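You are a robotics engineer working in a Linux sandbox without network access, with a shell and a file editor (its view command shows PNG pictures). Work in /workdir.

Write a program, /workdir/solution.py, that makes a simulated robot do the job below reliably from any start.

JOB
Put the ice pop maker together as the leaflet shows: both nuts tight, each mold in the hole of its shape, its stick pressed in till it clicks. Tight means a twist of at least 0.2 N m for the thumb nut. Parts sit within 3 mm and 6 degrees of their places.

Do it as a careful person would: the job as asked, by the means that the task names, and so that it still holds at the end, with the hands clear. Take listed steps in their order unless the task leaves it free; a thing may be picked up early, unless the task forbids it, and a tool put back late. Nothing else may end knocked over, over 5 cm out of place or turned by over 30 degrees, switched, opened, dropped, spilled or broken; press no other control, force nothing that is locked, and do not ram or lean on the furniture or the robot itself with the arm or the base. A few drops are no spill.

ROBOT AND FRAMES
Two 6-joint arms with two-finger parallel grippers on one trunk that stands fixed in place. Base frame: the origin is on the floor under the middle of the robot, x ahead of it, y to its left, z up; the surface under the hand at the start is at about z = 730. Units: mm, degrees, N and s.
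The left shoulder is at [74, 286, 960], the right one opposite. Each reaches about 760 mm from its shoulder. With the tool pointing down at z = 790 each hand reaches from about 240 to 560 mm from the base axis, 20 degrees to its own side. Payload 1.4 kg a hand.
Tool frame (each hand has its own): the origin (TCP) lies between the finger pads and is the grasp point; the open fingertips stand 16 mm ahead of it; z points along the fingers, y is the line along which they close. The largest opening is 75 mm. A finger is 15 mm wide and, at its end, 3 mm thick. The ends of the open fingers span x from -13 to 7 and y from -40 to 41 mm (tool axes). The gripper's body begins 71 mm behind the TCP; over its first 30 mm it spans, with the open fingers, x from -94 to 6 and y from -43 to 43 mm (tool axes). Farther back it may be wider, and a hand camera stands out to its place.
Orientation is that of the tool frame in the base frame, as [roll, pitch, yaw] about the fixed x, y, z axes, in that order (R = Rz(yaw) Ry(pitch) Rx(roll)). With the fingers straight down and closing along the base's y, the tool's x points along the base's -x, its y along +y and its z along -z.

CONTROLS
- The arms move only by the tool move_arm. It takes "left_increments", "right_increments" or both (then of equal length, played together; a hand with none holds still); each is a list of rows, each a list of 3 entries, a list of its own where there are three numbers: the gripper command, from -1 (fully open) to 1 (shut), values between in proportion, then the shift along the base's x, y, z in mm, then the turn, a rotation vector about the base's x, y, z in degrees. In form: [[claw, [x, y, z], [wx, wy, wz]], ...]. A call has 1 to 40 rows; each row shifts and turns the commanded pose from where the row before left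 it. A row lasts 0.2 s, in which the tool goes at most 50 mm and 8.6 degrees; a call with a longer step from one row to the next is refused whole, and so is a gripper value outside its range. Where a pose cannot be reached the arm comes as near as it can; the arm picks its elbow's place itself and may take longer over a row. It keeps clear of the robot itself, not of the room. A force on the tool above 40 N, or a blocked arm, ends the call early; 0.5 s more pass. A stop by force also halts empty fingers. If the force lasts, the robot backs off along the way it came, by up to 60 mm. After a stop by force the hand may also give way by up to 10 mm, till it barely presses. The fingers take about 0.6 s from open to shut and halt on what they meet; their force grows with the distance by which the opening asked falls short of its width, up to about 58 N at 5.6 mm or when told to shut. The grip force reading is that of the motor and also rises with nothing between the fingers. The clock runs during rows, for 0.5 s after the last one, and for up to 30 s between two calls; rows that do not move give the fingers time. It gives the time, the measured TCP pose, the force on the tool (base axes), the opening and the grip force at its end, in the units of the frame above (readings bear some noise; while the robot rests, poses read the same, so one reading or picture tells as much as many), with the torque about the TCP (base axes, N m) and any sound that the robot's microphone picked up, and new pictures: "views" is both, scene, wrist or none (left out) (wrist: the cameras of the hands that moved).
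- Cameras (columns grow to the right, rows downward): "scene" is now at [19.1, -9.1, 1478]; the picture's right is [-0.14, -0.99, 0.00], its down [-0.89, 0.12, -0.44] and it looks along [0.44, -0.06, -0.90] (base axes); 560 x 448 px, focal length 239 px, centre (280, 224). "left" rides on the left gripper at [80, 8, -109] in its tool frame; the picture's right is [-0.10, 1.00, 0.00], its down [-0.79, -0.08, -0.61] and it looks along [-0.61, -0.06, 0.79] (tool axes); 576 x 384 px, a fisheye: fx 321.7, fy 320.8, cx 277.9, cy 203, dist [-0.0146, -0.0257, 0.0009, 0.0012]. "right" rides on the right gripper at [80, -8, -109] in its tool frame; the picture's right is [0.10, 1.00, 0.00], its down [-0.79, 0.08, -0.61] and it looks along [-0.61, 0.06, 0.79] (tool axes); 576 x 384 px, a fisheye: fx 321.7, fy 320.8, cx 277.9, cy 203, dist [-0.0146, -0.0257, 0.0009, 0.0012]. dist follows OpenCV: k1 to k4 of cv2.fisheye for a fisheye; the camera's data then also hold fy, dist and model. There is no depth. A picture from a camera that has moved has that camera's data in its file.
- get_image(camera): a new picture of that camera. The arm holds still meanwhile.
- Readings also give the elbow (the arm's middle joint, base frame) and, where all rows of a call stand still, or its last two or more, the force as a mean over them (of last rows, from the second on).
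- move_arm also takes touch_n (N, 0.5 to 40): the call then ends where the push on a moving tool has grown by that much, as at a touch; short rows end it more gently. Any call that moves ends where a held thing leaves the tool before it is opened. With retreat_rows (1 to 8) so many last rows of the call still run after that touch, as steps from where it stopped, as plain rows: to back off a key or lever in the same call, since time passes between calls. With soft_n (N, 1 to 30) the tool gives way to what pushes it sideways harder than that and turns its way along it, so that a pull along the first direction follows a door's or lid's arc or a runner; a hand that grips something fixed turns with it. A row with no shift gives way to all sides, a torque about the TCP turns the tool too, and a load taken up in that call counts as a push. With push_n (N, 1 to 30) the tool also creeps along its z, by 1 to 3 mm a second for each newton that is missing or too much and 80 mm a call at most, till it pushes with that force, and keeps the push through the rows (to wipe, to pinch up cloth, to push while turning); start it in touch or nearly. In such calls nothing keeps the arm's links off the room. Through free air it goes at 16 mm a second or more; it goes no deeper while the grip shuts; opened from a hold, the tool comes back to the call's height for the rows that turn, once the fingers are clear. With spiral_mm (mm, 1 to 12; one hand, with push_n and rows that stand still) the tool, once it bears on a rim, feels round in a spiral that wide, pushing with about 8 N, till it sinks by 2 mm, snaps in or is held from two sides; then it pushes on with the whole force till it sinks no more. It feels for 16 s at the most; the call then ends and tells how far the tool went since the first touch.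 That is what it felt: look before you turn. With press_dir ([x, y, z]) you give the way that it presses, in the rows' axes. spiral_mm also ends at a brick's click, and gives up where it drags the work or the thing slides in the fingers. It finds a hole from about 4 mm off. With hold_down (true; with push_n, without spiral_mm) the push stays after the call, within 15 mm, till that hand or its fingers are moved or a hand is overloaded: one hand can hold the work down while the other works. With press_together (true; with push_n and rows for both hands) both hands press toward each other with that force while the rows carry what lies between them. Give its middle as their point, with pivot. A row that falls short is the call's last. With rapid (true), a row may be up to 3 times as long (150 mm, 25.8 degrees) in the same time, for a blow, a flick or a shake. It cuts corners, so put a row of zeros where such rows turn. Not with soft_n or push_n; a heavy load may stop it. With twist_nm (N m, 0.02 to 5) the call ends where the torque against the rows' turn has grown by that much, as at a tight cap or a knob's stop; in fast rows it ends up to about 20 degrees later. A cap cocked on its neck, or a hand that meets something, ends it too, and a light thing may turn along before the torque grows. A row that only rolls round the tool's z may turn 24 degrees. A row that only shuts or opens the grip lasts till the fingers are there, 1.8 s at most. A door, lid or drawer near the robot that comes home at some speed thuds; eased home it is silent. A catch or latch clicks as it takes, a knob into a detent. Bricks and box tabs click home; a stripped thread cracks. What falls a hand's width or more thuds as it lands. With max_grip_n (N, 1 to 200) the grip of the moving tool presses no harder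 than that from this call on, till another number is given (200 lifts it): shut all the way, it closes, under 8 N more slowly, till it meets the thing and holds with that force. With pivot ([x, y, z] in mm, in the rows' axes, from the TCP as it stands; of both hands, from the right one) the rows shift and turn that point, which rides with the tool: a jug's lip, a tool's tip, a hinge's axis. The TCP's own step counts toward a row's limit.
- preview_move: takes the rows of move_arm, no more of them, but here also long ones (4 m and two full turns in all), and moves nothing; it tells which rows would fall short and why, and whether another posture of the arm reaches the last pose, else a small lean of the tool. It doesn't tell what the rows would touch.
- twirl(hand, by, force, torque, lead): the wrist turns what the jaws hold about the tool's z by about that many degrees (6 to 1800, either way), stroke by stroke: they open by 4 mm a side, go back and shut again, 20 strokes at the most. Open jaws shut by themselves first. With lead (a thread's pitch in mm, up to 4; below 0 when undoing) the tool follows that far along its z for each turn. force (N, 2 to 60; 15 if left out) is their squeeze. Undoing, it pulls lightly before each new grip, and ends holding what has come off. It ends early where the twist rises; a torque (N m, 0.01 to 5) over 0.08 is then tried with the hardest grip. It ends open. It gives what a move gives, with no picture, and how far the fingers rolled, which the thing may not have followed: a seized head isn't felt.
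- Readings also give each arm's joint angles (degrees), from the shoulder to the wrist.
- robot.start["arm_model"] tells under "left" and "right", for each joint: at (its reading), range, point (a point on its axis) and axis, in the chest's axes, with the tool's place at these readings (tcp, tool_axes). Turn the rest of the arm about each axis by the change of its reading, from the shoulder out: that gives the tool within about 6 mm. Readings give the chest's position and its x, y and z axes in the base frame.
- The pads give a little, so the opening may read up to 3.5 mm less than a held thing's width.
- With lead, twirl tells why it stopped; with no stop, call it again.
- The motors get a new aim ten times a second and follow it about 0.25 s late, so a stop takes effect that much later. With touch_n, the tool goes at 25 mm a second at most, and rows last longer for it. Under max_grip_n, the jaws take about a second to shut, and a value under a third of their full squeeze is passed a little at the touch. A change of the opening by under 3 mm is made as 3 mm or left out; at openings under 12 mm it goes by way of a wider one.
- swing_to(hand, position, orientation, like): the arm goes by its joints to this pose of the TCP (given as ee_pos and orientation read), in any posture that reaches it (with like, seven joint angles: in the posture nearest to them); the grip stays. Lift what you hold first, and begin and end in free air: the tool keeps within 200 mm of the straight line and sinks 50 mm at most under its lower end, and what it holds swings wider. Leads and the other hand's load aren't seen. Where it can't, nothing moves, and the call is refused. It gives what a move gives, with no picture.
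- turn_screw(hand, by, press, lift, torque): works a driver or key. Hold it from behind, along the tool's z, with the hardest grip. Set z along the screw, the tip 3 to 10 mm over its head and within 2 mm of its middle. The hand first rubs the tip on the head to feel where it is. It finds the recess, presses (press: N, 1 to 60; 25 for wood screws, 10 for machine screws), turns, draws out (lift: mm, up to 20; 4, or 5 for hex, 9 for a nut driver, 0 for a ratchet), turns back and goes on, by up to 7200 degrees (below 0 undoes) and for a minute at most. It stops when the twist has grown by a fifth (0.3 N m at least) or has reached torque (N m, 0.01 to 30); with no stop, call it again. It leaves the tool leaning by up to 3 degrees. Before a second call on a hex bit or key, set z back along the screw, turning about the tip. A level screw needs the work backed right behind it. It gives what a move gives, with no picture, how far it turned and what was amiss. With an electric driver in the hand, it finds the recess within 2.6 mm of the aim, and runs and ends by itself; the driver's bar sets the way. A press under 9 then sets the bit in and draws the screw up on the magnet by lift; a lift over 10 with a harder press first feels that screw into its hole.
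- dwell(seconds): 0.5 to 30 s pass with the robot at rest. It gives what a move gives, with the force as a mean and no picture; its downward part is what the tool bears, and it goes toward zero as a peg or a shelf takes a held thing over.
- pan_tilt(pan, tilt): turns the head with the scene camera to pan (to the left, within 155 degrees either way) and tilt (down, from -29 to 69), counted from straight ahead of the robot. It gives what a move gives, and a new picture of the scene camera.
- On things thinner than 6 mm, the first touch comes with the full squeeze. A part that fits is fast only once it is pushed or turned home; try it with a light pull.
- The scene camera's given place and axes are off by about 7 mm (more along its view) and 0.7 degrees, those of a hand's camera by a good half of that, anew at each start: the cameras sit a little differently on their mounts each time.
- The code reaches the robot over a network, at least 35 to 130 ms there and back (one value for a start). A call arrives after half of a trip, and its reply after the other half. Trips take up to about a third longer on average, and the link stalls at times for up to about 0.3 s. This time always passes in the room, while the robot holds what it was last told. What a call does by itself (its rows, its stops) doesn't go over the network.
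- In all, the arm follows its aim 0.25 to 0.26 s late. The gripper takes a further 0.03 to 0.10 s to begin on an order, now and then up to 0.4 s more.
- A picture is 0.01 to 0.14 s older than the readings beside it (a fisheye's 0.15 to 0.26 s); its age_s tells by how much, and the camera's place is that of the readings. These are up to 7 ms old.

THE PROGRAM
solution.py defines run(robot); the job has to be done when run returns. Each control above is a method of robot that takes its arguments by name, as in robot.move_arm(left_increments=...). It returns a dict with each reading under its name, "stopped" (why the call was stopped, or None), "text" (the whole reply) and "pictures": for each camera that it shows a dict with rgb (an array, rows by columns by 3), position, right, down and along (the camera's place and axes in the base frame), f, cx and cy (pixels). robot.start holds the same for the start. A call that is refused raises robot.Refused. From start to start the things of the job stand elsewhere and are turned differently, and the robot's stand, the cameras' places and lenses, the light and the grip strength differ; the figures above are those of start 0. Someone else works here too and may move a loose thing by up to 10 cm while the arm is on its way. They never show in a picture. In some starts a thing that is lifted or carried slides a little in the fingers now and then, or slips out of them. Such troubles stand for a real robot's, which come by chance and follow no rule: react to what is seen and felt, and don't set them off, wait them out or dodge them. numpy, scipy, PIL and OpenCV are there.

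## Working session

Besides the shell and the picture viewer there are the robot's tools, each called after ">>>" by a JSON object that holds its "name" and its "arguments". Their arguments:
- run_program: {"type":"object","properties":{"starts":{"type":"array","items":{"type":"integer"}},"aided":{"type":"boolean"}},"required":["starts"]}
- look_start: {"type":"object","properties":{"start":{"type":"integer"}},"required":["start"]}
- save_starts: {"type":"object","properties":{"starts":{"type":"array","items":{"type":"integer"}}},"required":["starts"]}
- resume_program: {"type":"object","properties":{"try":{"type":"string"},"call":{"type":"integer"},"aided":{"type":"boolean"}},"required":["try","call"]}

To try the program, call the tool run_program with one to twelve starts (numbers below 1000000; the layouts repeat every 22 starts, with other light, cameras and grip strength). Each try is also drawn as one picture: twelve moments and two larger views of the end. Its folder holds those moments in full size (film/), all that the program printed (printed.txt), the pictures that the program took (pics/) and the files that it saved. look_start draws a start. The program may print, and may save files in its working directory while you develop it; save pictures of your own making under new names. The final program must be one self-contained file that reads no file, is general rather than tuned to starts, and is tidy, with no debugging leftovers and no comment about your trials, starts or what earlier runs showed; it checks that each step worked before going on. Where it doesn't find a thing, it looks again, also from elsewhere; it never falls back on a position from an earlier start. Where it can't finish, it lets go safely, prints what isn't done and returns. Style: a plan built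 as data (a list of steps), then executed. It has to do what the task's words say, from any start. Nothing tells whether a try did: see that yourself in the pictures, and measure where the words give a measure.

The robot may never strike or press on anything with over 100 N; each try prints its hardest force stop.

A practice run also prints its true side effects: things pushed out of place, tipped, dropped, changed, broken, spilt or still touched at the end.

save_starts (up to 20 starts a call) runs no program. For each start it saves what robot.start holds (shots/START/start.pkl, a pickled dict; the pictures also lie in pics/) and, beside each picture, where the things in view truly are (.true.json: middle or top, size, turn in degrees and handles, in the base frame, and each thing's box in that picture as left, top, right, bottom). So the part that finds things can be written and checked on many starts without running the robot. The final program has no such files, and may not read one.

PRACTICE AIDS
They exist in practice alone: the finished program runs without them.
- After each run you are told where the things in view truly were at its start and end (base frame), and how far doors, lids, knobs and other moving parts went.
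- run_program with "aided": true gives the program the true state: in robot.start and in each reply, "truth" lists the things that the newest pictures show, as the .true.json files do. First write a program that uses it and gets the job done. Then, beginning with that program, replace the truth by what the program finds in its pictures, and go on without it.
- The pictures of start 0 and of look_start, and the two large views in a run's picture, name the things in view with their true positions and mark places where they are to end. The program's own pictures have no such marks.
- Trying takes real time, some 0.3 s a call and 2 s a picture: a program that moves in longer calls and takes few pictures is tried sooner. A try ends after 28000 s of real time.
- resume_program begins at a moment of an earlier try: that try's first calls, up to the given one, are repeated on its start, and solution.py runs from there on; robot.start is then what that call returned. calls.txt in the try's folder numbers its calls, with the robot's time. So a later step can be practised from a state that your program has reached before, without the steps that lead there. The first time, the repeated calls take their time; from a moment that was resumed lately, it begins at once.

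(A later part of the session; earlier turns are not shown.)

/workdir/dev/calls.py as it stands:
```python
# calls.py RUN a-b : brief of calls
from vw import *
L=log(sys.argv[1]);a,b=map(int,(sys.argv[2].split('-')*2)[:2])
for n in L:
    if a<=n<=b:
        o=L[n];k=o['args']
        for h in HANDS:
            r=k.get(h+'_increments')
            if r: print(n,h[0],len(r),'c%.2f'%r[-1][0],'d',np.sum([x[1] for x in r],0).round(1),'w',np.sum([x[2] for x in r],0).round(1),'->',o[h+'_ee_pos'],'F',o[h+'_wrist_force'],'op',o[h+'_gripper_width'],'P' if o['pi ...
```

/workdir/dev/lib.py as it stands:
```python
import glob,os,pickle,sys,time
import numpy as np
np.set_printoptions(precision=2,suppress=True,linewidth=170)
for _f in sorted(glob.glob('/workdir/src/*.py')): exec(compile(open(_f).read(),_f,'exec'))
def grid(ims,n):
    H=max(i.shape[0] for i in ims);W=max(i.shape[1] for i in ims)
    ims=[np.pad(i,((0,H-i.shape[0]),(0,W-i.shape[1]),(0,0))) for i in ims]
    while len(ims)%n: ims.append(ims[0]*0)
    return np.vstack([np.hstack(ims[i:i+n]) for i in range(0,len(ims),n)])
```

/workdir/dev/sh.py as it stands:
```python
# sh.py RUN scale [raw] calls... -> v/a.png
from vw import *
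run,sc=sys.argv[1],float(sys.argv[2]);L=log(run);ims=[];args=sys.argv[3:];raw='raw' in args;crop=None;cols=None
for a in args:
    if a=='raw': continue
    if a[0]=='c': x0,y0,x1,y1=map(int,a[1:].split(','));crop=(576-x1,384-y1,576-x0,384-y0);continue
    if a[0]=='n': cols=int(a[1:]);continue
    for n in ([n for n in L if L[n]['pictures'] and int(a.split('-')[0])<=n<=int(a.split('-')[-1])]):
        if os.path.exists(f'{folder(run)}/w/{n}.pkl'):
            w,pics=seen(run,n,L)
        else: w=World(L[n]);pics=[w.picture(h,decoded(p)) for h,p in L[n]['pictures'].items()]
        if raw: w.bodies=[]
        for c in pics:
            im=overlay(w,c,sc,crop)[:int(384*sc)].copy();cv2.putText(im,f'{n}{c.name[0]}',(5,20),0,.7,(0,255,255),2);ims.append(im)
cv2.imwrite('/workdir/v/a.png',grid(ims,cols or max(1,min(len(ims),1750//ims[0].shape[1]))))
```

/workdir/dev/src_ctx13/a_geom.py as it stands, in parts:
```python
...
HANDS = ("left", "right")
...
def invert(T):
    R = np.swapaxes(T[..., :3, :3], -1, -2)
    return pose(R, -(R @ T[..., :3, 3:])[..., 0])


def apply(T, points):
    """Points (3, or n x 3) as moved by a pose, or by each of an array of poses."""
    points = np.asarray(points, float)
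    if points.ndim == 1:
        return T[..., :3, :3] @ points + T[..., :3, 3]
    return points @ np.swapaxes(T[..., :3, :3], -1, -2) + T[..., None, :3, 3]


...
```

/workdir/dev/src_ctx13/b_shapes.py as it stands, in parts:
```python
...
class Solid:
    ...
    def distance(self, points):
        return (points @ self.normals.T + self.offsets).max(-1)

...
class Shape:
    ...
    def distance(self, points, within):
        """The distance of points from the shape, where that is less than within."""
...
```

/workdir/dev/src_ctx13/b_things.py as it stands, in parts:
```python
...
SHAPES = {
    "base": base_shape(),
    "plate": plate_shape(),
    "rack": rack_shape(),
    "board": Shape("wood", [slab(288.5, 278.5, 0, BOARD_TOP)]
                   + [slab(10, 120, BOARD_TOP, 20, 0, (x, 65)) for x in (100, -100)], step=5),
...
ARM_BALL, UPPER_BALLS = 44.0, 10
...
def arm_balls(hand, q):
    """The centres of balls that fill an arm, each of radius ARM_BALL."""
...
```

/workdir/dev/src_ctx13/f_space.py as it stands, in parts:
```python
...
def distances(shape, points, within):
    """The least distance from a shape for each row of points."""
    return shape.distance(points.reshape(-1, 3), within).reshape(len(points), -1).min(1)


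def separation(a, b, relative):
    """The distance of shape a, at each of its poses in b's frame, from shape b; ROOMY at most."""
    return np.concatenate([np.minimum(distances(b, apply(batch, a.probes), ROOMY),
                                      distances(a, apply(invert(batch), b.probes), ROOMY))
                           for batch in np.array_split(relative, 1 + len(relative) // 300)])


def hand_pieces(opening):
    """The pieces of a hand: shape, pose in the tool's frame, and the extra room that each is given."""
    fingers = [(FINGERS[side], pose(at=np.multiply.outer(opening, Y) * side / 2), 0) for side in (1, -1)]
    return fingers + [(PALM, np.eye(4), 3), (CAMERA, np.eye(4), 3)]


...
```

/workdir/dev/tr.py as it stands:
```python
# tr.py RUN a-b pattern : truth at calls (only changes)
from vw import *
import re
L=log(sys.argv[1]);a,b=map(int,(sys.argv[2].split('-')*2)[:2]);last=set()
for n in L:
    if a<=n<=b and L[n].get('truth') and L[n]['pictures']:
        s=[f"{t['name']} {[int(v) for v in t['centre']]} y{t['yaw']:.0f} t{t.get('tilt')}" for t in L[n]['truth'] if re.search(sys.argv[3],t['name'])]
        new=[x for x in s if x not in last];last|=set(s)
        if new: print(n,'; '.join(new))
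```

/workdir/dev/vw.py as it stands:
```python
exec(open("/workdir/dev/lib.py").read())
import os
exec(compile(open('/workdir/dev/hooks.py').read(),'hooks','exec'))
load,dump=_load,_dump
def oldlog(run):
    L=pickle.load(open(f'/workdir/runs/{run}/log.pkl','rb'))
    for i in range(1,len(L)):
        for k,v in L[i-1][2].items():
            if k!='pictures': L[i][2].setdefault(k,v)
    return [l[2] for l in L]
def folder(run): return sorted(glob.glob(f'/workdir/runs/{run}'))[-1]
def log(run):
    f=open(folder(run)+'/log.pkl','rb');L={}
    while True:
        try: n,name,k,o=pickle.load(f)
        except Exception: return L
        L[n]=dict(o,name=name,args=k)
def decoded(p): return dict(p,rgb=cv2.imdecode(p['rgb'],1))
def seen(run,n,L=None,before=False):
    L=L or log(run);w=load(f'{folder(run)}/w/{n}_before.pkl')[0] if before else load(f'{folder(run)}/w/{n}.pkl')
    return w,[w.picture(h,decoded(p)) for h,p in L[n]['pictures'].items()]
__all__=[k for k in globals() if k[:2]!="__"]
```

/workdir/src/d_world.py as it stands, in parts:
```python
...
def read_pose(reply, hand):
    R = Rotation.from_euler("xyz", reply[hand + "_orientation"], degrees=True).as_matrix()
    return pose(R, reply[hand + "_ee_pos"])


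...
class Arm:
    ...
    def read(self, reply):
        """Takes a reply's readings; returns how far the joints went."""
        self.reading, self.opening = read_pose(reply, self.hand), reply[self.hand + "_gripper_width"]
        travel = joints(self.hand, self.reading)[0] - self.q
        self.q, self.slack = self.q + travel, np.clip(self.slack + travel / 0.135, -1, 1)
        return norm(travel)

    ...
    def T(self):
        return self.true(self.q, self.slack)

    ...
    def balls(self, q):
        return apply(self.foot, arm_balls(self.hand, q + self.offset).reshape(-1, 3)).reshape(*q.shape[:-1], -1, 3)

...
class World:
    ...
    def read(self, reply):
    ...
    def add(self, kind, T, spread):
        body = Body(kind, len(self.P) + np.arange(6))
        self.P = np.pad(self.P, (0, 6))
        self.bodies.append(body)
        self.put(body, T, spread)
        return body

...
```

```bash
cd /workdir; echo "--- 49"; awk '/screw right nut #0/,/screw right nut #7/' runs/040_start49/out.txt | cut -c1-190 | grep -v way_out | head -48; echo "--- 54"; awk '/plug near round stick #0/,/plug near round stick #2/' runs/040_start54/out.txt | cut -c1-190 | grep -v way_out | head -75
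```

```text
--- 49
== [102] t=212.1 cpu=46 screw right nut #0
  [102] pinch nut at [ 240. -367.  745.] right w25 z11 t34 c3.0 askew exit [ 0.  0. 25.]
screw right nut, attempt 1: the nut is not between the fingers
  [112] find_again nut [ 240.5 -366.4  745.3] z[-0.55 -0.06  0.84] x[-0.44 -0.83 -0.35] sup 0.75/41
  [118] low ['nut 0.85/25?']
  [120] low ['nut 0.83/28?']
  [122] low ['nut 0.82/26?']
== [122] t=279.5 cpu=74 screw right nut #1
  [122] pinch nut at [ 237. -306.  744.] right w25 z11 t23 c2.9 askew exit [ 0.  0. 25.]
  [123] right hand out of reach, approached as far as the arm can row 7 (row 7: the arm would meet the robot's body; short by 6.0 mm and 1.0 degrees)
screw right nut, attempt 2: the right arm was stopped on its way: None
== [123] t=304.1 cpu=96 screw left nut #0
  [123] pinch nut at [ 237. -306.  744.] right w25 z11 t23 c2.3 askew exit [ 0.  0. 25.]
  [131] pinch -> opening 27.9
  [136] take -> sup 0.56/43 off plan [  0.3   0.9   2.3 -10.3  -5.5   1.2]
  [136] put_down nut [439.  62. 825.] [0. 0. 1.]
  [145] put_down -> nut [435.9  59.4 835.1] z[-0.03  0.02  1.  ] x[-0.47  0.88 -0.03] sup 0.67/43
  [145] pinch nut at [436.  59. 835.] left w25 z11 t2 c0.5 exit [ 0.  0. 25.]
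  [152] pinch -> opening 25.7
  [155] take -> sup 0.72/29 off plan [ 0.6 -0.1 -2.9  0.2  0.7 -0. ]
  [155] insert t1
  [162] insert -> [0.2 0.2 0.1]
  [202] stopped: stopped in row 20 (left hand): the torque grew by the amount asked; the commanded pose is now the measured one
  [204] tighten sweep 58
  [214] tighten -> True
== [217] t=560.6 cpu=135 screw right nut #2
  [217] pinch nut at [ 240. -366.  745.] right w25 z11 t32 c3.4 askew exit [ 0.  0. 25.]
screw right nut, attempt 3: the nut is not between the fingers
  [229] find_again nut [ 240.4 -366.3  745.3] z[-0.52 -0.05  0.85] x[-0.49 -0.8  -0.34] sup 0.75/43
  [235] low ['nut 0.85/28?']
  [237] low ['nut 0.84/30?']
  [239] low ['nut 0.79/25?']
== [239] t=612.5 cpu=148 screw right nut #3
  [239] pinch nut at [ 240. -366.  745.] right w25 z11 t31 c3.0 askew exit [ 0.  0. 25.]
  [240] right hand out of reach, approached as far as the arm can row 7 (row 7: the arm would meet the robot's body; short by 8.0 mm and 1.0 degrees)
screw right nut, attempt 4: the right arm was stopped on its way: None
== [241] t=627.4 cpu=158 screw right nut #4
  [241] pinch nut at [ 240. -366.  745.] right w25 z11 t31 c2.9 askew exit [ 0.  0. 25.]
screw right nut, attempt 5: the nut is not between the fingers
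  [252] find_again nut [ 240.3 -365.7  745.3] z[-0.51 -0.04  0.86] x[-0.49 -0.81 -0.32] sup 0.75/41
  [258] low ['nut 0.86/27?']
  [260] low ['nut 0.86/28?']
  [262] low ['nut 0.85/30?']
== [262] t=671.6 cpu=170 screw right nut #5
  [262] pinch nut at [ 240. -367.  746.] right w25 z11 t29 c3.4 askew exit [ 0.  0. 25.]
  [263] right hand out of reach, approached as far as the arm can row 12 (row 12: the arm would meet the robot's body; short by 6.0 mm and 4.0 degrees)
screw right nut, attempt 6: the right arm was stopped on its way: None
== [264] t=689.1 cpu=181 screw right nut #6
--- 54
== [678] t=1323.3 cpu=135 plug near round stick #0
  [678] pinch round stick at [ 390. -281.  799.] right w11 z82 t30 c0.3 exit [ 0.  0. 70.]
  [684] pinch -> opening 11.2
  [689] low ['round mold 0.00/39', 'round stick 0.00/49?']
plug near round stick, attempt 1: the round stick is not where it was
  [689] find_again round stick [ 483.7 -121.2  844. ] z[-0.01  0.07  1.  ] x[-0.03  1.   -0.07] sup 0.00/49
  [694] low ['round stick 0.00/13?']
  [696] low ['round stick 0.00/15?']
  [698] low ['round stick 0.00/11?']
  [707] low ['round mold 0.00/25']
  [722] low ['round mold 0.00/80?']
  [727] low ['round mold 0.00/0?']
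  [729] low ['round mold 0.00/0?']
  [731] low ['round mold 0.00/0?']
  [733] low ['round mold 0.00/20?']
  [735] low ['round mold 0.00/0?']
  [738] low ['round mold 0.00/0?']
  [740] low ['round mold 0.00/0?']
  [742] low ['round mold 0.00/0?']
  [744] low ['round mold 0.01/74?']
  [746] low ['round mold 0.00/0?']
== [746] t=1497.0 cpu=181 plug near round stick #1
  [746] insert t26
  [748] low ['round mold 0.00/0?']
plug near round stick, attempt 2: the round mold is not where it was
  [748] find_again round mold [ 483.6 -124.8  808.8] z[0.   0.07 1.  ] x[ 0.55 -0.84  0.06] sup 0.00/0
  [753] low ['round mold 0.00/20?']
  [755] low ['round mold 0.00/87?']
  [757] low ['round mold 0.00/108?']
  [757] adopt -> round mold [ 546.8 -193.9  751.4] z[0.12 0.98 0.16] x[-0.96  0.07  0.28] sup 0.66/136
  [757] adopt -> round stick [ 544.  -154.6  768.4] z[ 0.34  0.91 -0.24] x[ 0.64 -0.04  0.77] sup 0.47/62
== [757] t=1539.9 cpu=188 place far round mold #1
  [757] lay_aside round stick [ 429.2 -175.4  931.2] z[ 0.28 -0.46  0.84] x[ 0.39 -0.75 -0.54] sup 0.78/87
  [757] insert t29
  [766] insert -> [0.5 0.2 0.1]
  [770] set_in -> [0.6 0.2 0.3] sup 0.80/102
  [770] pinch round mold at [ 547. -194.  750.] right w34 z25 t15 c8.1 askew exit [ 14. -42.  59.]
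  [772] low ['round stick 0.25/36']
  [780] pinch -> opening 33.9
  [782] low ['round stick 0.18/45']
place far round mold, attempt 2: the round mold is caught on its way out
  [794] find_again round mold [ 542.3 -192.5  751.9] z[0.04 0.99 0.11] x[-0.85 -0.02  0.53] sup 0.70/92
  [800] low ['round mold 0.77/72?']
  [802] low ['round mold 0.77/62?', 'round stick 0.13/65']
  [804] low ['round mold 0.82/71?', 'round stick 0.14/48']
== [804] t=1658.5 cpu=231 place far round mold #2
  [804] pinch round mold at [ 542. -193.  750.] right w34 z25 t9 c11.2 askew exit [ 14. -70.  59.]
  [806] low ['round stick 0.23/42']
  [813] pinch -> opening 34.1
  [815] low ['round stick 0.03/55']
  [836] take -> sup 0.62/111 off plan [-0.5 -1.7 -1.6  0.4 -4.2  3. ]
  [836] hand_over [332. -69. 966.]
  [838] pinch round mold at [334. -69. 966.] left w40 z88 t91 c2.1 exit None
  [844] pinch -> opening 41.8
  [848] hand_over -> sup 0.77/76 off plan [ -7.5   0.7   4.9  -0.1 -11.9   0.7]
  [848] put_down round mold [252. -30. 729.] [0. 0. 1.]
  [856] put_down -> round mold [248.3 -33.6 773.9] z[-0.  0.  1.] x[-0.85  0.53 -0.  ] sup 0.48/143
  [856] pinch round mold at [248. -34. 774.] right w40 z88 t15 c0.3 exit [ 0.  0. 25.]
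  [866] pinch -> opening 42.2
  [869] take -> sup 0.44/132 off plan [-0.5  0.3 -0.6 -0.7 -1.1 -1.2]
  [869] insert t13
  [885] low ['round mold 0.28/89']
  [894] feel_for -> 2.0 [3.6, 0.7, 2.7]
  [894] insert -> [2.3 4.9 0.3]
  [898] low ['round mold 0.20/64']
  [900] low ['stand 0.01/30', 'round stick 0.00/55?']
  [902] low ['round mold 0.21/80', 'round stick 0.00/45?']
place far round mold, attempt 3: the round stick is not where it was
  [902] find_again round stick [ 544.1 -154.6  768.4] z[ 0.34  0.91 -0.24] x[ 0.64 -0.04  0.77] sup 0.00/45
  [908] low ['round mold 0.19/93', 'round stick 0.00/90?']
  [910] low ['round mold 0.16/76', 'round stick 0.00/42?']
  [912] low ['round mold 0.31/99', 'round stick 0.00/24?']
  [912] adopt -> round stick [ 480.4 -129.7  833.5] z[-0.  0.  1.] x[-1.   -0.08 -0.  ] sup 0.79/199
== [912] t=1916.1 cpu=323 place far round mold #3
  [912] pinch round mold at [ 478. -135.  802.] right w40 z88 t28 c2.0 askew exit [ 18.  28. 110.]
```

```bash
cd /workdir/dev; export OMP_NUM_THREADS=1 OPENBLAS_NUM_THREADS=1; grep -B14 "plug near round stick #0" ../runs/040_start54/out.txt | cut -c1-150; python3 tr.py 040_start54 560-700 "round" | cut -c1-230; python3 calls.py 040_start54 676-689 | cut -c1-150; python3 sh.py 040_start54 0.9 n3 672-696
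```

```text
  [603] pressing -> right t10 w27.0
  [617] heard: snap [[1.8, -0.2, 17.1]]
  [618] drive -> square stick depth 15 force 17 clicked True
  [620] press_home -> [0.1 0.2 0.9]
== [620] t=1233.8 cpu=129 plug far flat stick #0
  [620] pinch flat stick at [ 390. -356.  799.] right w11 z82 t30 c0.3 exit [ 0.  0. 70.]
  [627] pinch -> opening 11.0
  [632] take -> sup 0.85/82 off plan [-0.6  0.7 -0.6 -0.4 -1.2  0.1]
  [632] insert t29
  [658] drive -> flat stick depth 36 force 20 clicked False
  [673] heard: snap [[3.8, -0.3, 21.5]]
  [674] drive -> flat stick depth 19 force 20 clicked True
  [674] insert -> [1.3 0.1 0.7]
  [678] set_in -> [1.5 0.9 0.2] sup 0.82/50
== [678] t=1323.3 cpu=135 plug near round stick #0
574 round mold [391, 2, 797] y-58 t0; round mold [479, -127, 797] y-28 t0; round pop stick [390, -280, 800] y-90 t0; round pop stick [479, -127, 834] y92 t0
603 round mold [480, -127, 797] y-28 t0; round pop stick [480, -127, 834] y92 t0
659 round mold [392, 2, 799] y-58 t2; round mold [481, -127, 797] y-28 t2; round pop stick [482, -127, 834] y92 t2
678 round mold [391, 3, 801] y-56 t4; round mold [546, -193, 751] y14 t84; round pop stick [552, -157, 755] y173 t84
689 round pop stick [390, -280, 871] y-90 t0
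692 round pop stick [191, -485, 1024] y122 t19
694 round pop stick [516, -197, 930] y-82 t34
696 round pop stick [378, -240, 933] y-154 t24
698 round pop stick [465, -269, 919] y159 t65
676 r 2 c0.41 d [0. 0. 0.] w [0. 0. 0.] -> [481.4, 13.6, 871.8] F [-1.6, -1.3, 0.7] op 22.0   
677 r 9 c0.41 d [  6.4 -27.   49.1] w [ 0.4 -0.6 -0.1] -> [487.4, -14.0, 911.7] F [-1.3, -0.1, -0.6] op 22.0   
678 r 1 c0.41 d [0. 0. 0.] w [0. 0. 0.] -> [487.4, -14.0, 911.7] F [-1.0, -0.7, -1.1] op 22.0 P  
679 r 19 c0.09 d [ -95.9 -298.5  -28.4] w [-3.6 -2.1 -1.6] -> [391.9, -311.5, 890.8] F [1.3, 0.6, 0.9] op 34.1   
680 r 1 c0.09 d [0. 0. 0.] w [0. 0. 0.] -> [391.8, -311.5, 890.8] F [0.6, 0.7, 0.6] op 34.1 P  
681 r 4 c0.09 d [ -1.7  14.5 -28.1] w [1.1 1.2 0.7] -> [390.7, -300.5, 861.2] F [-0.5, 1.5, 0.2] op 34.1   
682 r 2 c0.09 d [ 0.1  4.4 -3.4] w [-0.2  0.1 -0. ] -> [390.2, -295.4, 857.5] F [0.9, -0.9, 0.3] op 34.1   
683 r 7 c0.09 d [ -0.7  13.1 -23.5] w [ 0.   0.1 -0.1] -> [391.7, -282.1, 835.7] F [0.1, -0.7, 0.1] op 34.1   
684 r 2 c1.00 d [0. 0. 0.] w [0. 0. 0.] -> [391.3, -282.0, 835.4] F [-0.2, -0.6, 1.7] op 11.2   
685 r 2 c1.00 d [ 2.2 -0.1 10.5] w [-0.  -0.4 -0. ] -> [390.1, -282.1, 840.3] F [-1.4, 1.2, -1.0] op 11.2   
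686 r 4 c1.00 d [ 1.3  0.2 24.1] w [-0.1 -0.5  0.1] -> [391.2, -281.4, 864.6] F [-0.5, -0.3, -1.8] op 11.2   
687 r 4 c1.00 d [ 0.6 -2.2 20.9] w [ 0.  -0.2 -0.2] -> [392.5, -282.6, 885.3] F [-1.4, 1.2, -1.5] op 11.0   
688 r 4 c1.00 d [-0.9 -1.2 21.1] w [-0.   0.3 -0.3] -> [391.9, -283.6, 906.9] F [-2.1, 0.4, -0.7] op 11.0   
689 r 1 c1.00 d [0. 0. 0.] w [0. 0. 0.] -> [392.1, -283.7, 907.0] F [-0.2, -0.3, -1.3] op 11.0 P  
```

View /workdir/v/a.png

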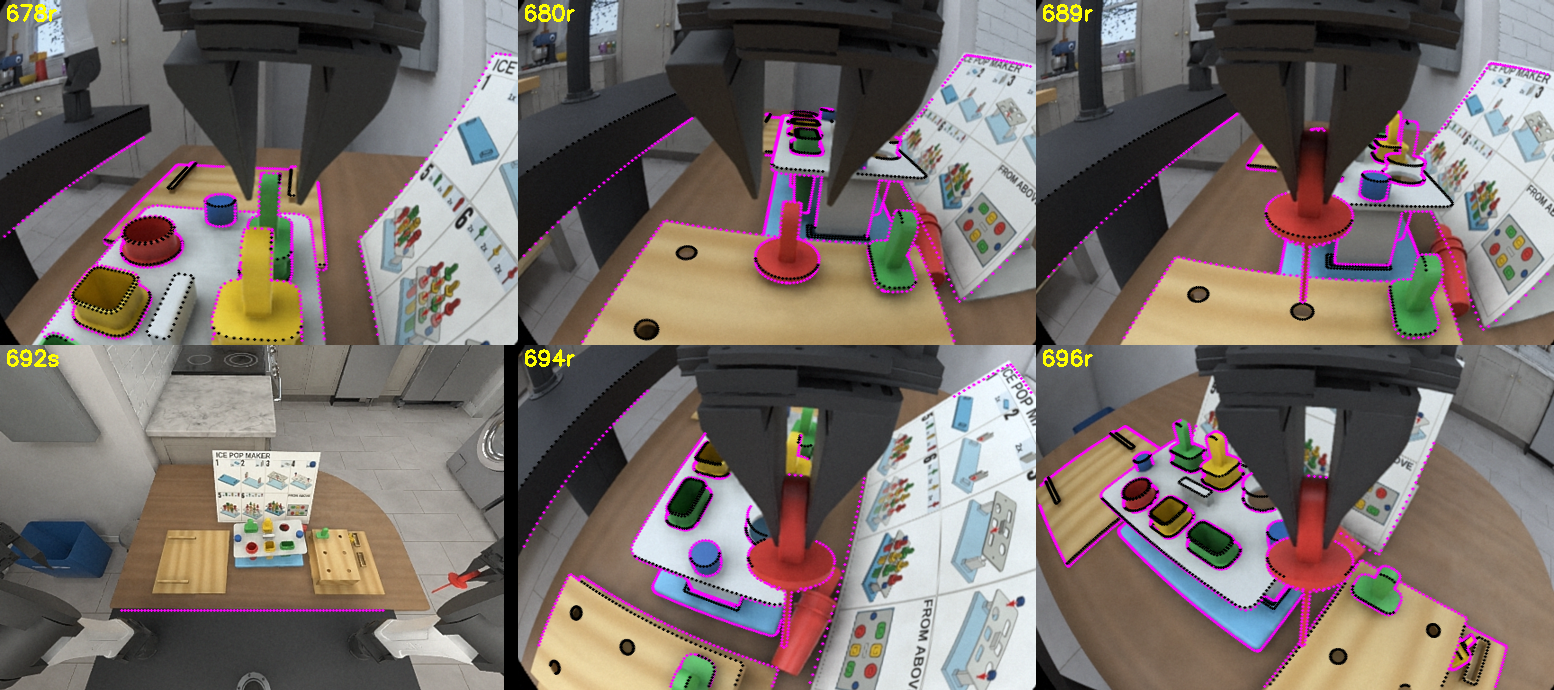

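```bash
cd /workdir/dev; export OMP_NUM_THREADS=1 OPENBLAS_NUM_THREADS=1; cat > t114.py <<'EOF'
from vw import *
run=sys.argv[1];L=log(run);a,b=map(int,sys.argv[2].split('-'));h=sys.argv[3]
n0=max(n for n in range(a+1) if os.path.exists(f'{folder(run)}/w/{n}.pkl'));w=load(f'{folder(run)}/w/{n0}.pkl');arm=w.arms[h]
for n in range(a,b+1):
    w.read(L[n]);T=arm.T;s=f"{n} {T[:3,3].round()} z{T[:3,2].round(2)} F{L[n][h+'_wrist_force']} t{L[n][h+'_torque']} {L[n].get('heard') or ''}"
    for x in w.bodies:
        if x.arm or x.kind=='platform': continue
        d=[separation(p,x.shape,(invert(x.T)@T@l)[None])[0] for p,l,e in hand_pieces(arm.opening)]
        bb=x.shape.distance(apply(invert(x.T),arm.balls(arm.q)[4:]),100).min()-ARM_BALL
        if min(min(d),bb)<12: s+=f' | {x.kind} {"FFPCB"[np.argmin(d+[bb])]} {min(min(d),bb):.0f}'
    print(s)
EOF
python3 t114.py 040_start54 654-678 right; python3 tr.py 040_start54 636-700 "plate|stand|base|square" | cut -c1-330
```

```text
654 [470.  -4. 889.] z[-0.02  0.47 -0.88] F[2.3, 0.0, 18.5] t[0.03, -0.1, 0.0] 
655 [471.  -3. 888.] z[-0.02  0.47 -0.88] F[0.9, -1.6, 20.4] t[0.05, -0.12, 0.0] 
656 [471.  -3. 881.] z[-0.02  0.46 -0.88] F[3.2, 1.2, 20.2] t[0.11, -0.14, -0.02] 
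657 [471.  -3. 873.] z[-0.02  0.47 -0.88] F[3.1, 0.4, 18.5] t[0.08, -0.06, -0.02]  | flat mold F 12
658 [476.  -1. 877.] z[-0.    0.48 -0.88] F[-3.1, -0.9, 1.5] t[-0.09, 0.0, 0.03] 
659 [476.  -1. 877.] z[-0.    0.48 -0.88] F[-0.7, -0.6, 3.0] t[-0.07, 0.0, 0.02] 
660 [479.  -2. 878.] z[-0.03  0.49 -0.87] F[-4.5, -3.0, -0.2] t[-0.04, -0.08, 0.02] 
661 [479.  -1. 878.] z[-0.03  0.49 -0.87] F[-1.7, -1.3, 1.1] t[-0.08, -0.04, -0.02] 
662 [479.  -1. 877.] z[-0.03  0.49 -0.87] F[-1.2, -1.0, 2.6] t[-0.12, 0.02, -0.02] 
663 [480.  -1. 876.] z[-0.03  0.49 -0.87] F[-1.2, -0.1, 4.4] t[-0.07, -0.02, -0.03] 
664 [480.  -1. 875.] z[-0.03  0.49 -0.87] F[2.2, 0.6, 7.3] t[-0.06, 0.04, -0.01] 
665 [479.  -0. 874.] z[-0.04  0.5  -0.87] F[2.1, 0.3, 9.3] t[-0.1, 0.06, 0.0] 
666 [479.  -1. 874.] z[-0.04  0.5  -0.87] F[2.2, -0.1, 12.2] t[-0.03, 0.02, -0.01] 
667 [478.  -1. 873.] z[-0.04  0.49 -0.87] F[2.7, 0.1, 13.6] t[-0.07, 0.07, -0.02]  | flat mold F 12
668 [477.  -2. 873.] z[-0.04  0.49 -0.87] F[1.9, 0.0, 14.1] t[0.0, 0.08, -0.05]  | flat mold F 11
669 [477.  -2. 872.] z[-0.05  0.49 -0.87] F[-0.1, -1.2, 15.8] t[0.01, 0.03, -0.04]  | flat mold F 10
670 [477.  -2. 871.] z[-0.05  0.49 -0.87] F[1.6, -1.5, 17.8] t[0.02, 0.02, -0.05]  | flat mold F 10
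671 [476.  -2. 869.] z[-0.05  0.49 -0.87] F[2.6, -1.3, 20.7] t[-0.01, 0.06, -0.04]  | flat mold F 8
672 [475.  -2. 864.] z[-0.06  0.49 -0.87] F[3.2, 0.7, 21.0] t[-0.13, 0.17, -0.01]  | flat mold F 6
673 [474.  -2. 859.] z[-0.06  0.49 -0.87] F[3.8, -0.3, 21.5] t[-0.1, 0.1, 0.02] snap | flat mold F 1 | round stick C 10
674 [479.  -0. 866.] z[-0.04  0.5  -0.86] F[-2.0, -2.3, 2.8] t[-0.09, 0.02, 0.02]  | flat mold F 9
675 [479.   2. 872.] z[-0.04  0.51 -0.86] F[-1.5, -0.9, -0.1] t[0.02, 0.03, 0.0]  | flat mold F 11
676 [480.   2. 866.] z[-0.05  0.51 -0.86] F[-1.6, -1.3, 0.7] t[0.01, -0.01, 0.03]  | flat mold F 7
677 [484. -24. 907.] z[-0.05  0.5  -0.86] F[-1.3, -0.1, -0.6] t[0.01, -0.01, -0.02] 
678 [484. -24. 907.] z[-0.05  0.5  -0.86] F[-1.0, -0.7, -1.1] t[-0.03, 0.0, -0.01] 
640 freezer base [435, -63, 747] y-89 t0; end stand [432, 55, 794] y-89 t0; end stand [438, -181, 794] y-89 t0; mold plate [435, -63, 831] y-88 t0; square mold [392, -64, 797] y1 t0; square mold [477, -62, 797] y2 t0; square pop stick [467, -402, 760] y-32 t105; square pop stick [477, -62, 834] y-88 t0
659 end stand [433, 55, 795] y-89 t2; end stand [439, -181, 795] y-89 t2; mold plate [437, -63, 832] y-88 t2; square mold [393, -64, 799] y1 t2; square mold [478, -62, 797] y2 t2; square pop stick [479, -62, 834] y-88 t2
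678 freezer base [436, -64, 747] y-88 t0; end stand [433, 56, 794] y-88 t4; end stand [443, -179, 809] y-88 t4; mold plate [437, -59, 839] y-87 t4; square mold [395, -63, 805] y3 t4; square mold [481, -59, 805] y3 t4; square pop stick [481, -56, 842] y-87 t4
```

```bash
cd /workdir/dev; export OMP_NUM_THREADS=1 OPENBLAS_NUM_THREADS=1; python3 t114.py 040_start62 1219-1235 left | cut -c1-170; python3 tr.py 040_start62 1190-1240 "plate|stand|base|flat|round" | cut -c1-420; grep -h "heard" ../runs/040_start62/out.txt | tail -3; tail -5 ../runs/040_start62/calls.txt | cut -c1-200
```

```text
1219 [455.  50. 857.] z[ 0.15  0.   -0.99] F[4.4, -1.6, 27.9] t[0.2, -0.3, -0.03]  | flat mold F 6 | flat stick F -1
1220 [454.  50. 855.] z[ 0.15  0.   -0.99] F[3.4, -0.8, 28.7] t[0.24, -0.27, 0.02]  | flat mold F 5 | flat stick F -2
1221 [460.  49. 867.] z[ 0.19 -0.01 -0.98] F[-1.7, 0.8, 5.2] t[0.04, -0.1, 0.04]  | flat mold F 11 | flat stick F -1
1222 [461.  50. 867.] z[ 0.17 -0.   -0.99] F[-1.3, 1.9, 4.4] t[0.07, -0.05, 0.03]  | flat mold F 10 | flat stick F -1
1223 [446.  52. 905.] z[ 0.13  0.02 -0.99] F[0.3, 0.3, -0.8] t[0.0, -0.03, -0.02]  | flat stick F 2
1224 [446.  52. 905.] z[ 0.13  0.02 -0.99] F[0.2, -0.2, -0.9] t[0.06, -0.04, -0.01]  | flat stick F 2
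1225 [435.  52. 949.] z[ 0.12  0.03 -0.99] F[-1.4, 1.5, -1.4] t[-0.03, -0.01, -0.03] 
1226 [443.  53. 911.] z[ 0.25  0.04 -0.97] F[-3.2, 4.0, -1.4] t[-0.09, -0.02, 0.05]  | flat stick F 4
1227 [443.  53. 911.] z[ 0.25  0.04 -0.97] F[-0.1, 0.7, -1.2] t[-0.04, -0.02, 0.03]  | flat stick F 4
1228 [457.  50. 908.] z[ 0.26 -0.01 -0.97] F[-0.7, 0.5, 0.7] t[0.03, -0.01, 0.02]  | flat stick F 1
1229 [461.  50. 908.] z[ 0.26 -0.03 -0.96] F[-1.1, 0.6, 3.5] t[0.04, -0.02, -0.01]  | flat stick F -2
1230 [473.  51. 887.] z[ 0.29 -0.01 -0.96] F[-1.3, 1.2, 4.9] t[0.04, 0.02, 0.08]  | flat stick F -3
1231 [470.  50. 886.] z[ 0.27 -0.02 -0.96] F[-2.7, 1.6, 6.6] t[0.04, 0.01, 0.06]  | flat stick F -5
1232 [470.  49. 886.] z[ 0.27 -0.02 -0.96] F[-0.8, -0.3, 8.5] t[0.07, 0.03, 0.05]  | flat stick F -5
1233 [470.  49. 886.] z[ 0.27 -0.03 -0.96] F[0.9, 0.3, 9.4] t[0.1, 0.08, 0.07]  | flat stick F -5
1234 [469.  49. 886.] z[ 0.27 -0.03 -0.96] F[-0.3, 0.9, 7.9] t[0.04, 0.04, 0.05]  | flat stick F -5
1235 [430.  18. 885.] z[ 0.21 -0.04 -0.98] F[-0.9, -0.1, 0.7] t[-0.01, -0.06, 0.01]  | square stick F 7
1200 freezer base [440, -15, 747] y-90 t0; end stand [439, -133, 794] y-91 t0; end stand [439, 103, 794] y-91 t0; mold plate [439, -14, 831] y-90 t0; round mold [397, 51, 797] y-85 t0; round mold [482, -80, 797] y-106 t0; flat mold [397, -81, 797] y-89 t0; flat mold [481, 52, 797] y91 t0; round pop stick [397, 51, 834] y-85 t0; round pop stick [482, -80, 834] y-89 t0
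1224 flat mold [481, 53, 797] y90 t0
  [804] heard: snap [[-3.4, 0.4, 23.0]]
  [850] heard: snap [[-5.2, 1.2, 26.6]]
  [903] heard: snap [[-1.2, -0.3, 18.1]]
1231 2255.7 s move_arm
1232 2256.7 s move_arm
1233 2257.7 s move_arm
1234 2258.7 s move_arm
1235 2261.0 s move_arm
```

```bash
cd /workdir/dev; export OMP_NUM_THREADS=1 OPENBLAS_NUM_THREADS=1; python3 calls.py 040_start49 103-112 | cut -c1-140;  python3 calls.py 040_start49 225-229 | cut -c1-140; python3 calls.py 040_start49 249-252 | cut -c1-140; python3 tr.py 040_start49 100-290 "nut" | cut -c1-200; awk '/screw right nut #6/,/insert ->/' ../runs/040_start49/out.txt | cut -c1-150; cat > t115.py <<'EOF'
from vw import *
run='040_start49';L=log(run)
for n in (123,240,263):
    w=load(f'{folder(run)}/w/{max(k for k in range(n) if os.path.exists(f"{folder(run)}/w/{k}.pkl"))}.pkl');w.read(L[n]);a=w.arms['right'];T=a.reading
    print(n,T[:3,3].round(),T[:3,2].round(2),a.q.round(),[round(separation(p,SHAPES['platform'],(T@l)[None])[0]) for p,l,e in hand_pieces(a.opening)],
      'to own balls',[round(distances(p,apply(invert(T@l),arm_balls('right',a.q)[:10])[None],99)[0]-44) for p,l,e in hand_pieces(a.opening)],(SHAPES['platform'].distance(arm_balls('right',a.q),200)-44).round()[10:])
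EOF
python3 t115.py;  python3 sh.py 040_start49 0.9 n3 104 219 243 266
```

```text
103 l 26 c0.40 d [-259.1  504.9  163.8] w [  2.6   3.  150.2] -> [186.2, 500.5, 1060.5] F [0.9, 0.0, 1.7] op 22.6   
104 r 11 c-0.33 d [  43.8  136.  -252.7] w [ 18.8  -2.5 -18.4] -> [230.0, -365.7, 813.3] F [-0.3, -1.5, 0.3] op 50.2   
105 r 1 c-0.33 d [0. 0. 0.] w [0. 0. 0.] -> [230.0, -365.7, 813.2] F [-1.2, -1.1, 0.8] op 50.2 P  
106 r 4 c-0.33 d [  6.2   0.3 -25.3] w [1.3 0.7 2.6] -> [233.3, -364.3, 786.0] F [-0.8, 0.8, 0.6] op 50.2   
107 r 2 c-0.33 d [ 2.5 -1.4 -5.1] w [-0.5  0.2  0.1] -> [236.1, -365.1, 780.6] F [-0.3, 0.8, 0.1] op 50.2   
108 r 7 c-0.33 d [  1.1   3.1 -26.4] w [ 0.   0.5 -0.4] -> [239.6, -362.5, 755.3] F [0.0, -1.1, 1.7] op 50.2   
109 r 2 c1.00 d [0. 0. 0.] w [0. 0. 0.] -> [238.4, -362.5, 754.6] F [-0.7, -0.8, 2.1] op 29.1   
110 r 1 c1.00 d [-0.1  0.7  1.7] w [ 0. -0.  0.] -> [238.5, -362.4, 754.6] F [-1.0, -0.8, 1.1] op 29.1   
111 r 2 c-0.15 d [0. 0. 0.] w [0. 0. 0.] -> [238.7, -361.6, 754.9] F [-0.7, -0.6, 0.1] op 43.1   
112 r 15 c-0.15 d [-12.8  -6.1  91.4] w [ 0.1 -0.6 -0.1] -> [224.6, -366.6, 844.3] F [0.4, -0.1, 0.4] op 43.1   
225 r 2 c-0.27 d [ 1.1 -1.5  0.8] w [-0.5 -0.3  0.5] -> [238.3, -364.9, 752.8] F [0.1, -0.4, 0.3] op 47.7   
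226 r 2 c1.00 d [0. 0. 0.] w [0. 0. 0.] -> [238.5, -365.4, 753.6] F [0.6, 0.6, 0.0] op 29.1   
227 r 1 c1.00 d [-1.6  0.1 -1.9] w [ 0.1  0.4 -0. ] -> [238.2, -365.8, 753.5] F [-0.9, 1.6, 2.7] op 29.1   
228 r 2 c-0.15 d [0. 0. 0.] w [0. 0. 0.] -> [238.6, -366.3, 752.5] F [-0.8, 0.6, 0.4] op 43.1   
229 r 9 c-0.15 d [ 2.3  0.1 51.6] w [-0.2 -0.2  0.1] -> [239.0, -365.4, 802.1] F [0.0, -0.2, -0.5] op 43.1   
249 r 2 c1.00 d [0. 0. 0.] w [0. 0. 0.] -> [240.6, -365.2, 755.5] F [0.0, -0.1, -0.4] op 28.8   
250 r 1 c1.00 d [-2.9 -1.  -0.8] w [-0.1  0.5  0.3] -> [239.4, -366.5, 755.5] F [2.5, -1.1, -0.2] op 28.8   
251 r 2 c-0.14 d [0. 0. 0.] w [0. 0. 0.] -> [239.1, -366.6, 755.4] F [0.9, 0.8, -0.6] op 42.8   
252 r 15 c-0.14 d [-13.6  -5.9  91.2] w [ 0.  -0.5 -0.1] -> [226.0, -371.2, 844.6] F [1.0, -0.3, -0.8] op 42.8   
102 thumb nut [235, -310, 744] y-105 t23; thumb nut [239, -371, 745] y-49 t33
116 thumb nut [238, -371, 745] y-49 t32
133 thumb nut [236, -310, 744] y-105 t25
136 thumb nut [236, -309, 771] y-105 t25
139 thumb nut [438, 56, 869] y117 t6
145 thumb nut [436, 56, 834] y120 t0
155 thumb nut [435, 56, 861] y122 t3
157 thumb nut [439, 103, 858] y148 t1
204 thumb nut [440, 103, 834] y149 t0
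217 thumb nut [440, 103, 834] y139 t0
233 thumb nut [238, -370, 745] y-49 t31
256 thumb nut [239, -371, 745] y-50 t32
273 thumb nut [238, -369, 748] y-54 t22
276 thumb nut [238, -368, 773] y-53 t22
278 thumb nut [362, -297, 841] y-124 t7
284 thumb nut [365, -294, 810] y-124 t0
== [264] t=689.1 cpu=181 screw right nut #6
  [264] pinch nut at [ 240. -367.  746.] right w25 z11 t18 c2.7 askew exit [ 0.  0. 25.]
  [271] pinch -> opening 26.0
  [0] way_out (1, array([ 0.,  0., 25.]))
  [276] take -> sup 0.77/29 off plan [ 5.2 -0.6 -1.   1.   5.4  1.7]
  [276] put_down nut [ 365. -288.  801.] [0. 0. 1.]
  [284] put_down -> nut [ 365.1 -288.7  810. ] z[0.04 0.01 1.  ] x[-0.99  0.14  0.04] sup 0.80/39
  [284] pinch nut at [ 365. -289.  810.] right w25 z14 t2 c0.8 exit [ 0.  0. 25.]
  [292] pinch -> opening 25.7
  [295] take -> sup 0.58/35 off plan [-1.  -0.5  1.   0.  -2.5  0. ]
  [295] insert t3
  [303] feel_for -> -0.1 [-0.1, 0.3, 0.8]
  [314] insert -> [ 0.3 -0.1  0.3]
123 [ 232. -310.  814.] [ 0.09  0.07 -0.99] [-22.  -8. 154.  30.  84.  60.] [30, 16, 20, 30] to own balls [55, 49, 48, 55] [156. 156. 156. 156. 156. 156. 156. 156. 156. 148. 148. 111.  74.  74.  71.]
240 [ 237. -378.  814.] [ 0.14  0.18 -0.97] [-45.   5. 145.  32.  77.  47.] [30, 15, 21, 30] to own balls [55, 44, 55, 55] [156. 156. 156. 156. 156. 156. 156. 156. 156. 139. 139. 102.  65.  65.  66.]
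263 [ 232. -386.  818.] [ 0.14  0.18 -0.97] [-45.   5. 143.  34.  77.  35.] [30, 16, 17, 30] to own balls [55, 55, 55, 42] [156. 156. 156. 156. 156. 156. 156. 156. 156. 144. 144. 107.  70.  70.  71.]
```

View /workdir/v/a.png

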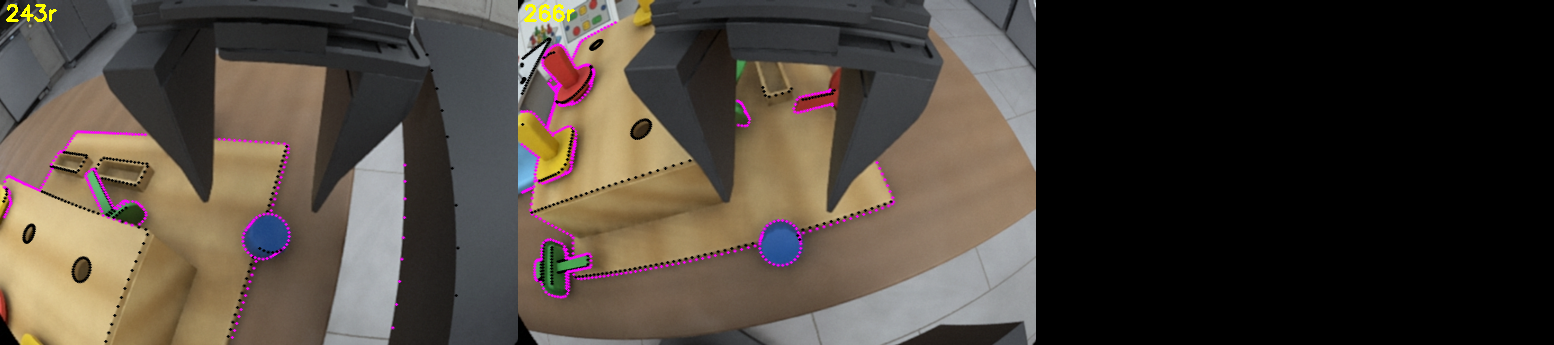

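```bash
cd /workdir/dev; export OMP_NUM_THREADS=1 OPENBLAS_NUM_THREADS=1; cat > t116.py <<'EOF'
from vw import *
import glob
acc=[];ref=[]
for f in sorted(glob.glob('/workdir/runs/0[34][0-9]_start*/log.pkl')):
    run=f.split('/')[-2]
    try: L=log(run)
    except Exception: continue
    for n,o in L.items():
        for h in HANDS:
            if h+'_increments' not in o.get('args',{}) or h+'_ee_pos' not in o: continue
            T=read_pose(o,h)
            if T[0,3]>290 or T[2,3]>900: continue
            op=o[h+'_gripper_width'];why=[v for k,v in o.items() if 'out of reach' in k]
            d=lambda op:[round(separation(p,SHAPES['platform'],(T@l)[None])[0]) for p,l,e in hand_pieces(op)]
            a=d(op);b=d(75.)
            if why and "robot's body" in why[0]: ref.append((run,n,round(op),a,b[:2],why[0][-28:]))
            elif min(a+b)<14: acc.append((min(a),min(b),run,n,round(op),a,b[:2]))
for r in ref: print(r)
acc.sort();seen=set()
print('accepted, by own opening')
for r in acc:
    if r[2] not in seen and len(seen)<10: seen.add(r[2]);print(r[2:])
acc.sort(key=lambda r:r[1]);seen=set();print('by full')
for r in acc:
    if r[2] not in seen and len(seen)<10: seen.add(r[2]);print(r[2:])
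EOF
timeout 550 python3 t116.py
```

```text
('040_start49', 123, 50, [30, 16, 20, 30], [30, 4], 't by 6.0 mm and 1.0 degrees)')
('040_start49', 240, 47, [30, 15, 21, 30], [30, 4], 't by 8.0 mm and 1.0 degrees)')
('040_start49', 263, 47, [30, 16, 17, 30], [30, 4], 't by 6.0 mm and 4.0 degrees)')
accepted, by own opening
('038_start42', 1128, 18, [30, 1, 8, 26], [30, -7])
('040_start44', 796, 45, [30, 6, 8, 29], [30, -8])
('040_start49', 125, 50, [30, 9, 13, 30], [30, 0])
('037_start67', 216, 34, [30, 14, 9, 30], [30, 1])
('038_start30', 1027, 75, [30, 30, 30, 10], [30, 30])
('038_start27', 126, 46, [30, 11, 14, 30], [30, 0])
('033_start0', 123, 63, [30, 14, 25, 30], [30, 9])
('040_start62', 231, 48, [30, 15, 20, 30], [30, 5])
by full
('038_start42', 1133, 2, [30, 9, 13, 30], [30, -14])
('040_start44', 797, 10, [30, 18, 8, 29], [30, -9])
('038_start27', 128, 46, [30, 12, 13, 19], [30, -3])
('040_start49', 220, 48, [30, 10, 14, 30], [30, -1])
('038_start30', 802, 33, [12, 30, 15, 30], [-1, 30])
('037_start67', 216, 34, [30, 14, 9, 30], [30, 1])
('040_start62', 231, 48, [30, 15, 20, 30], [30, 5])
('033_start0', 123, 63, [30, 14, 25, 30], [30, 9])
```

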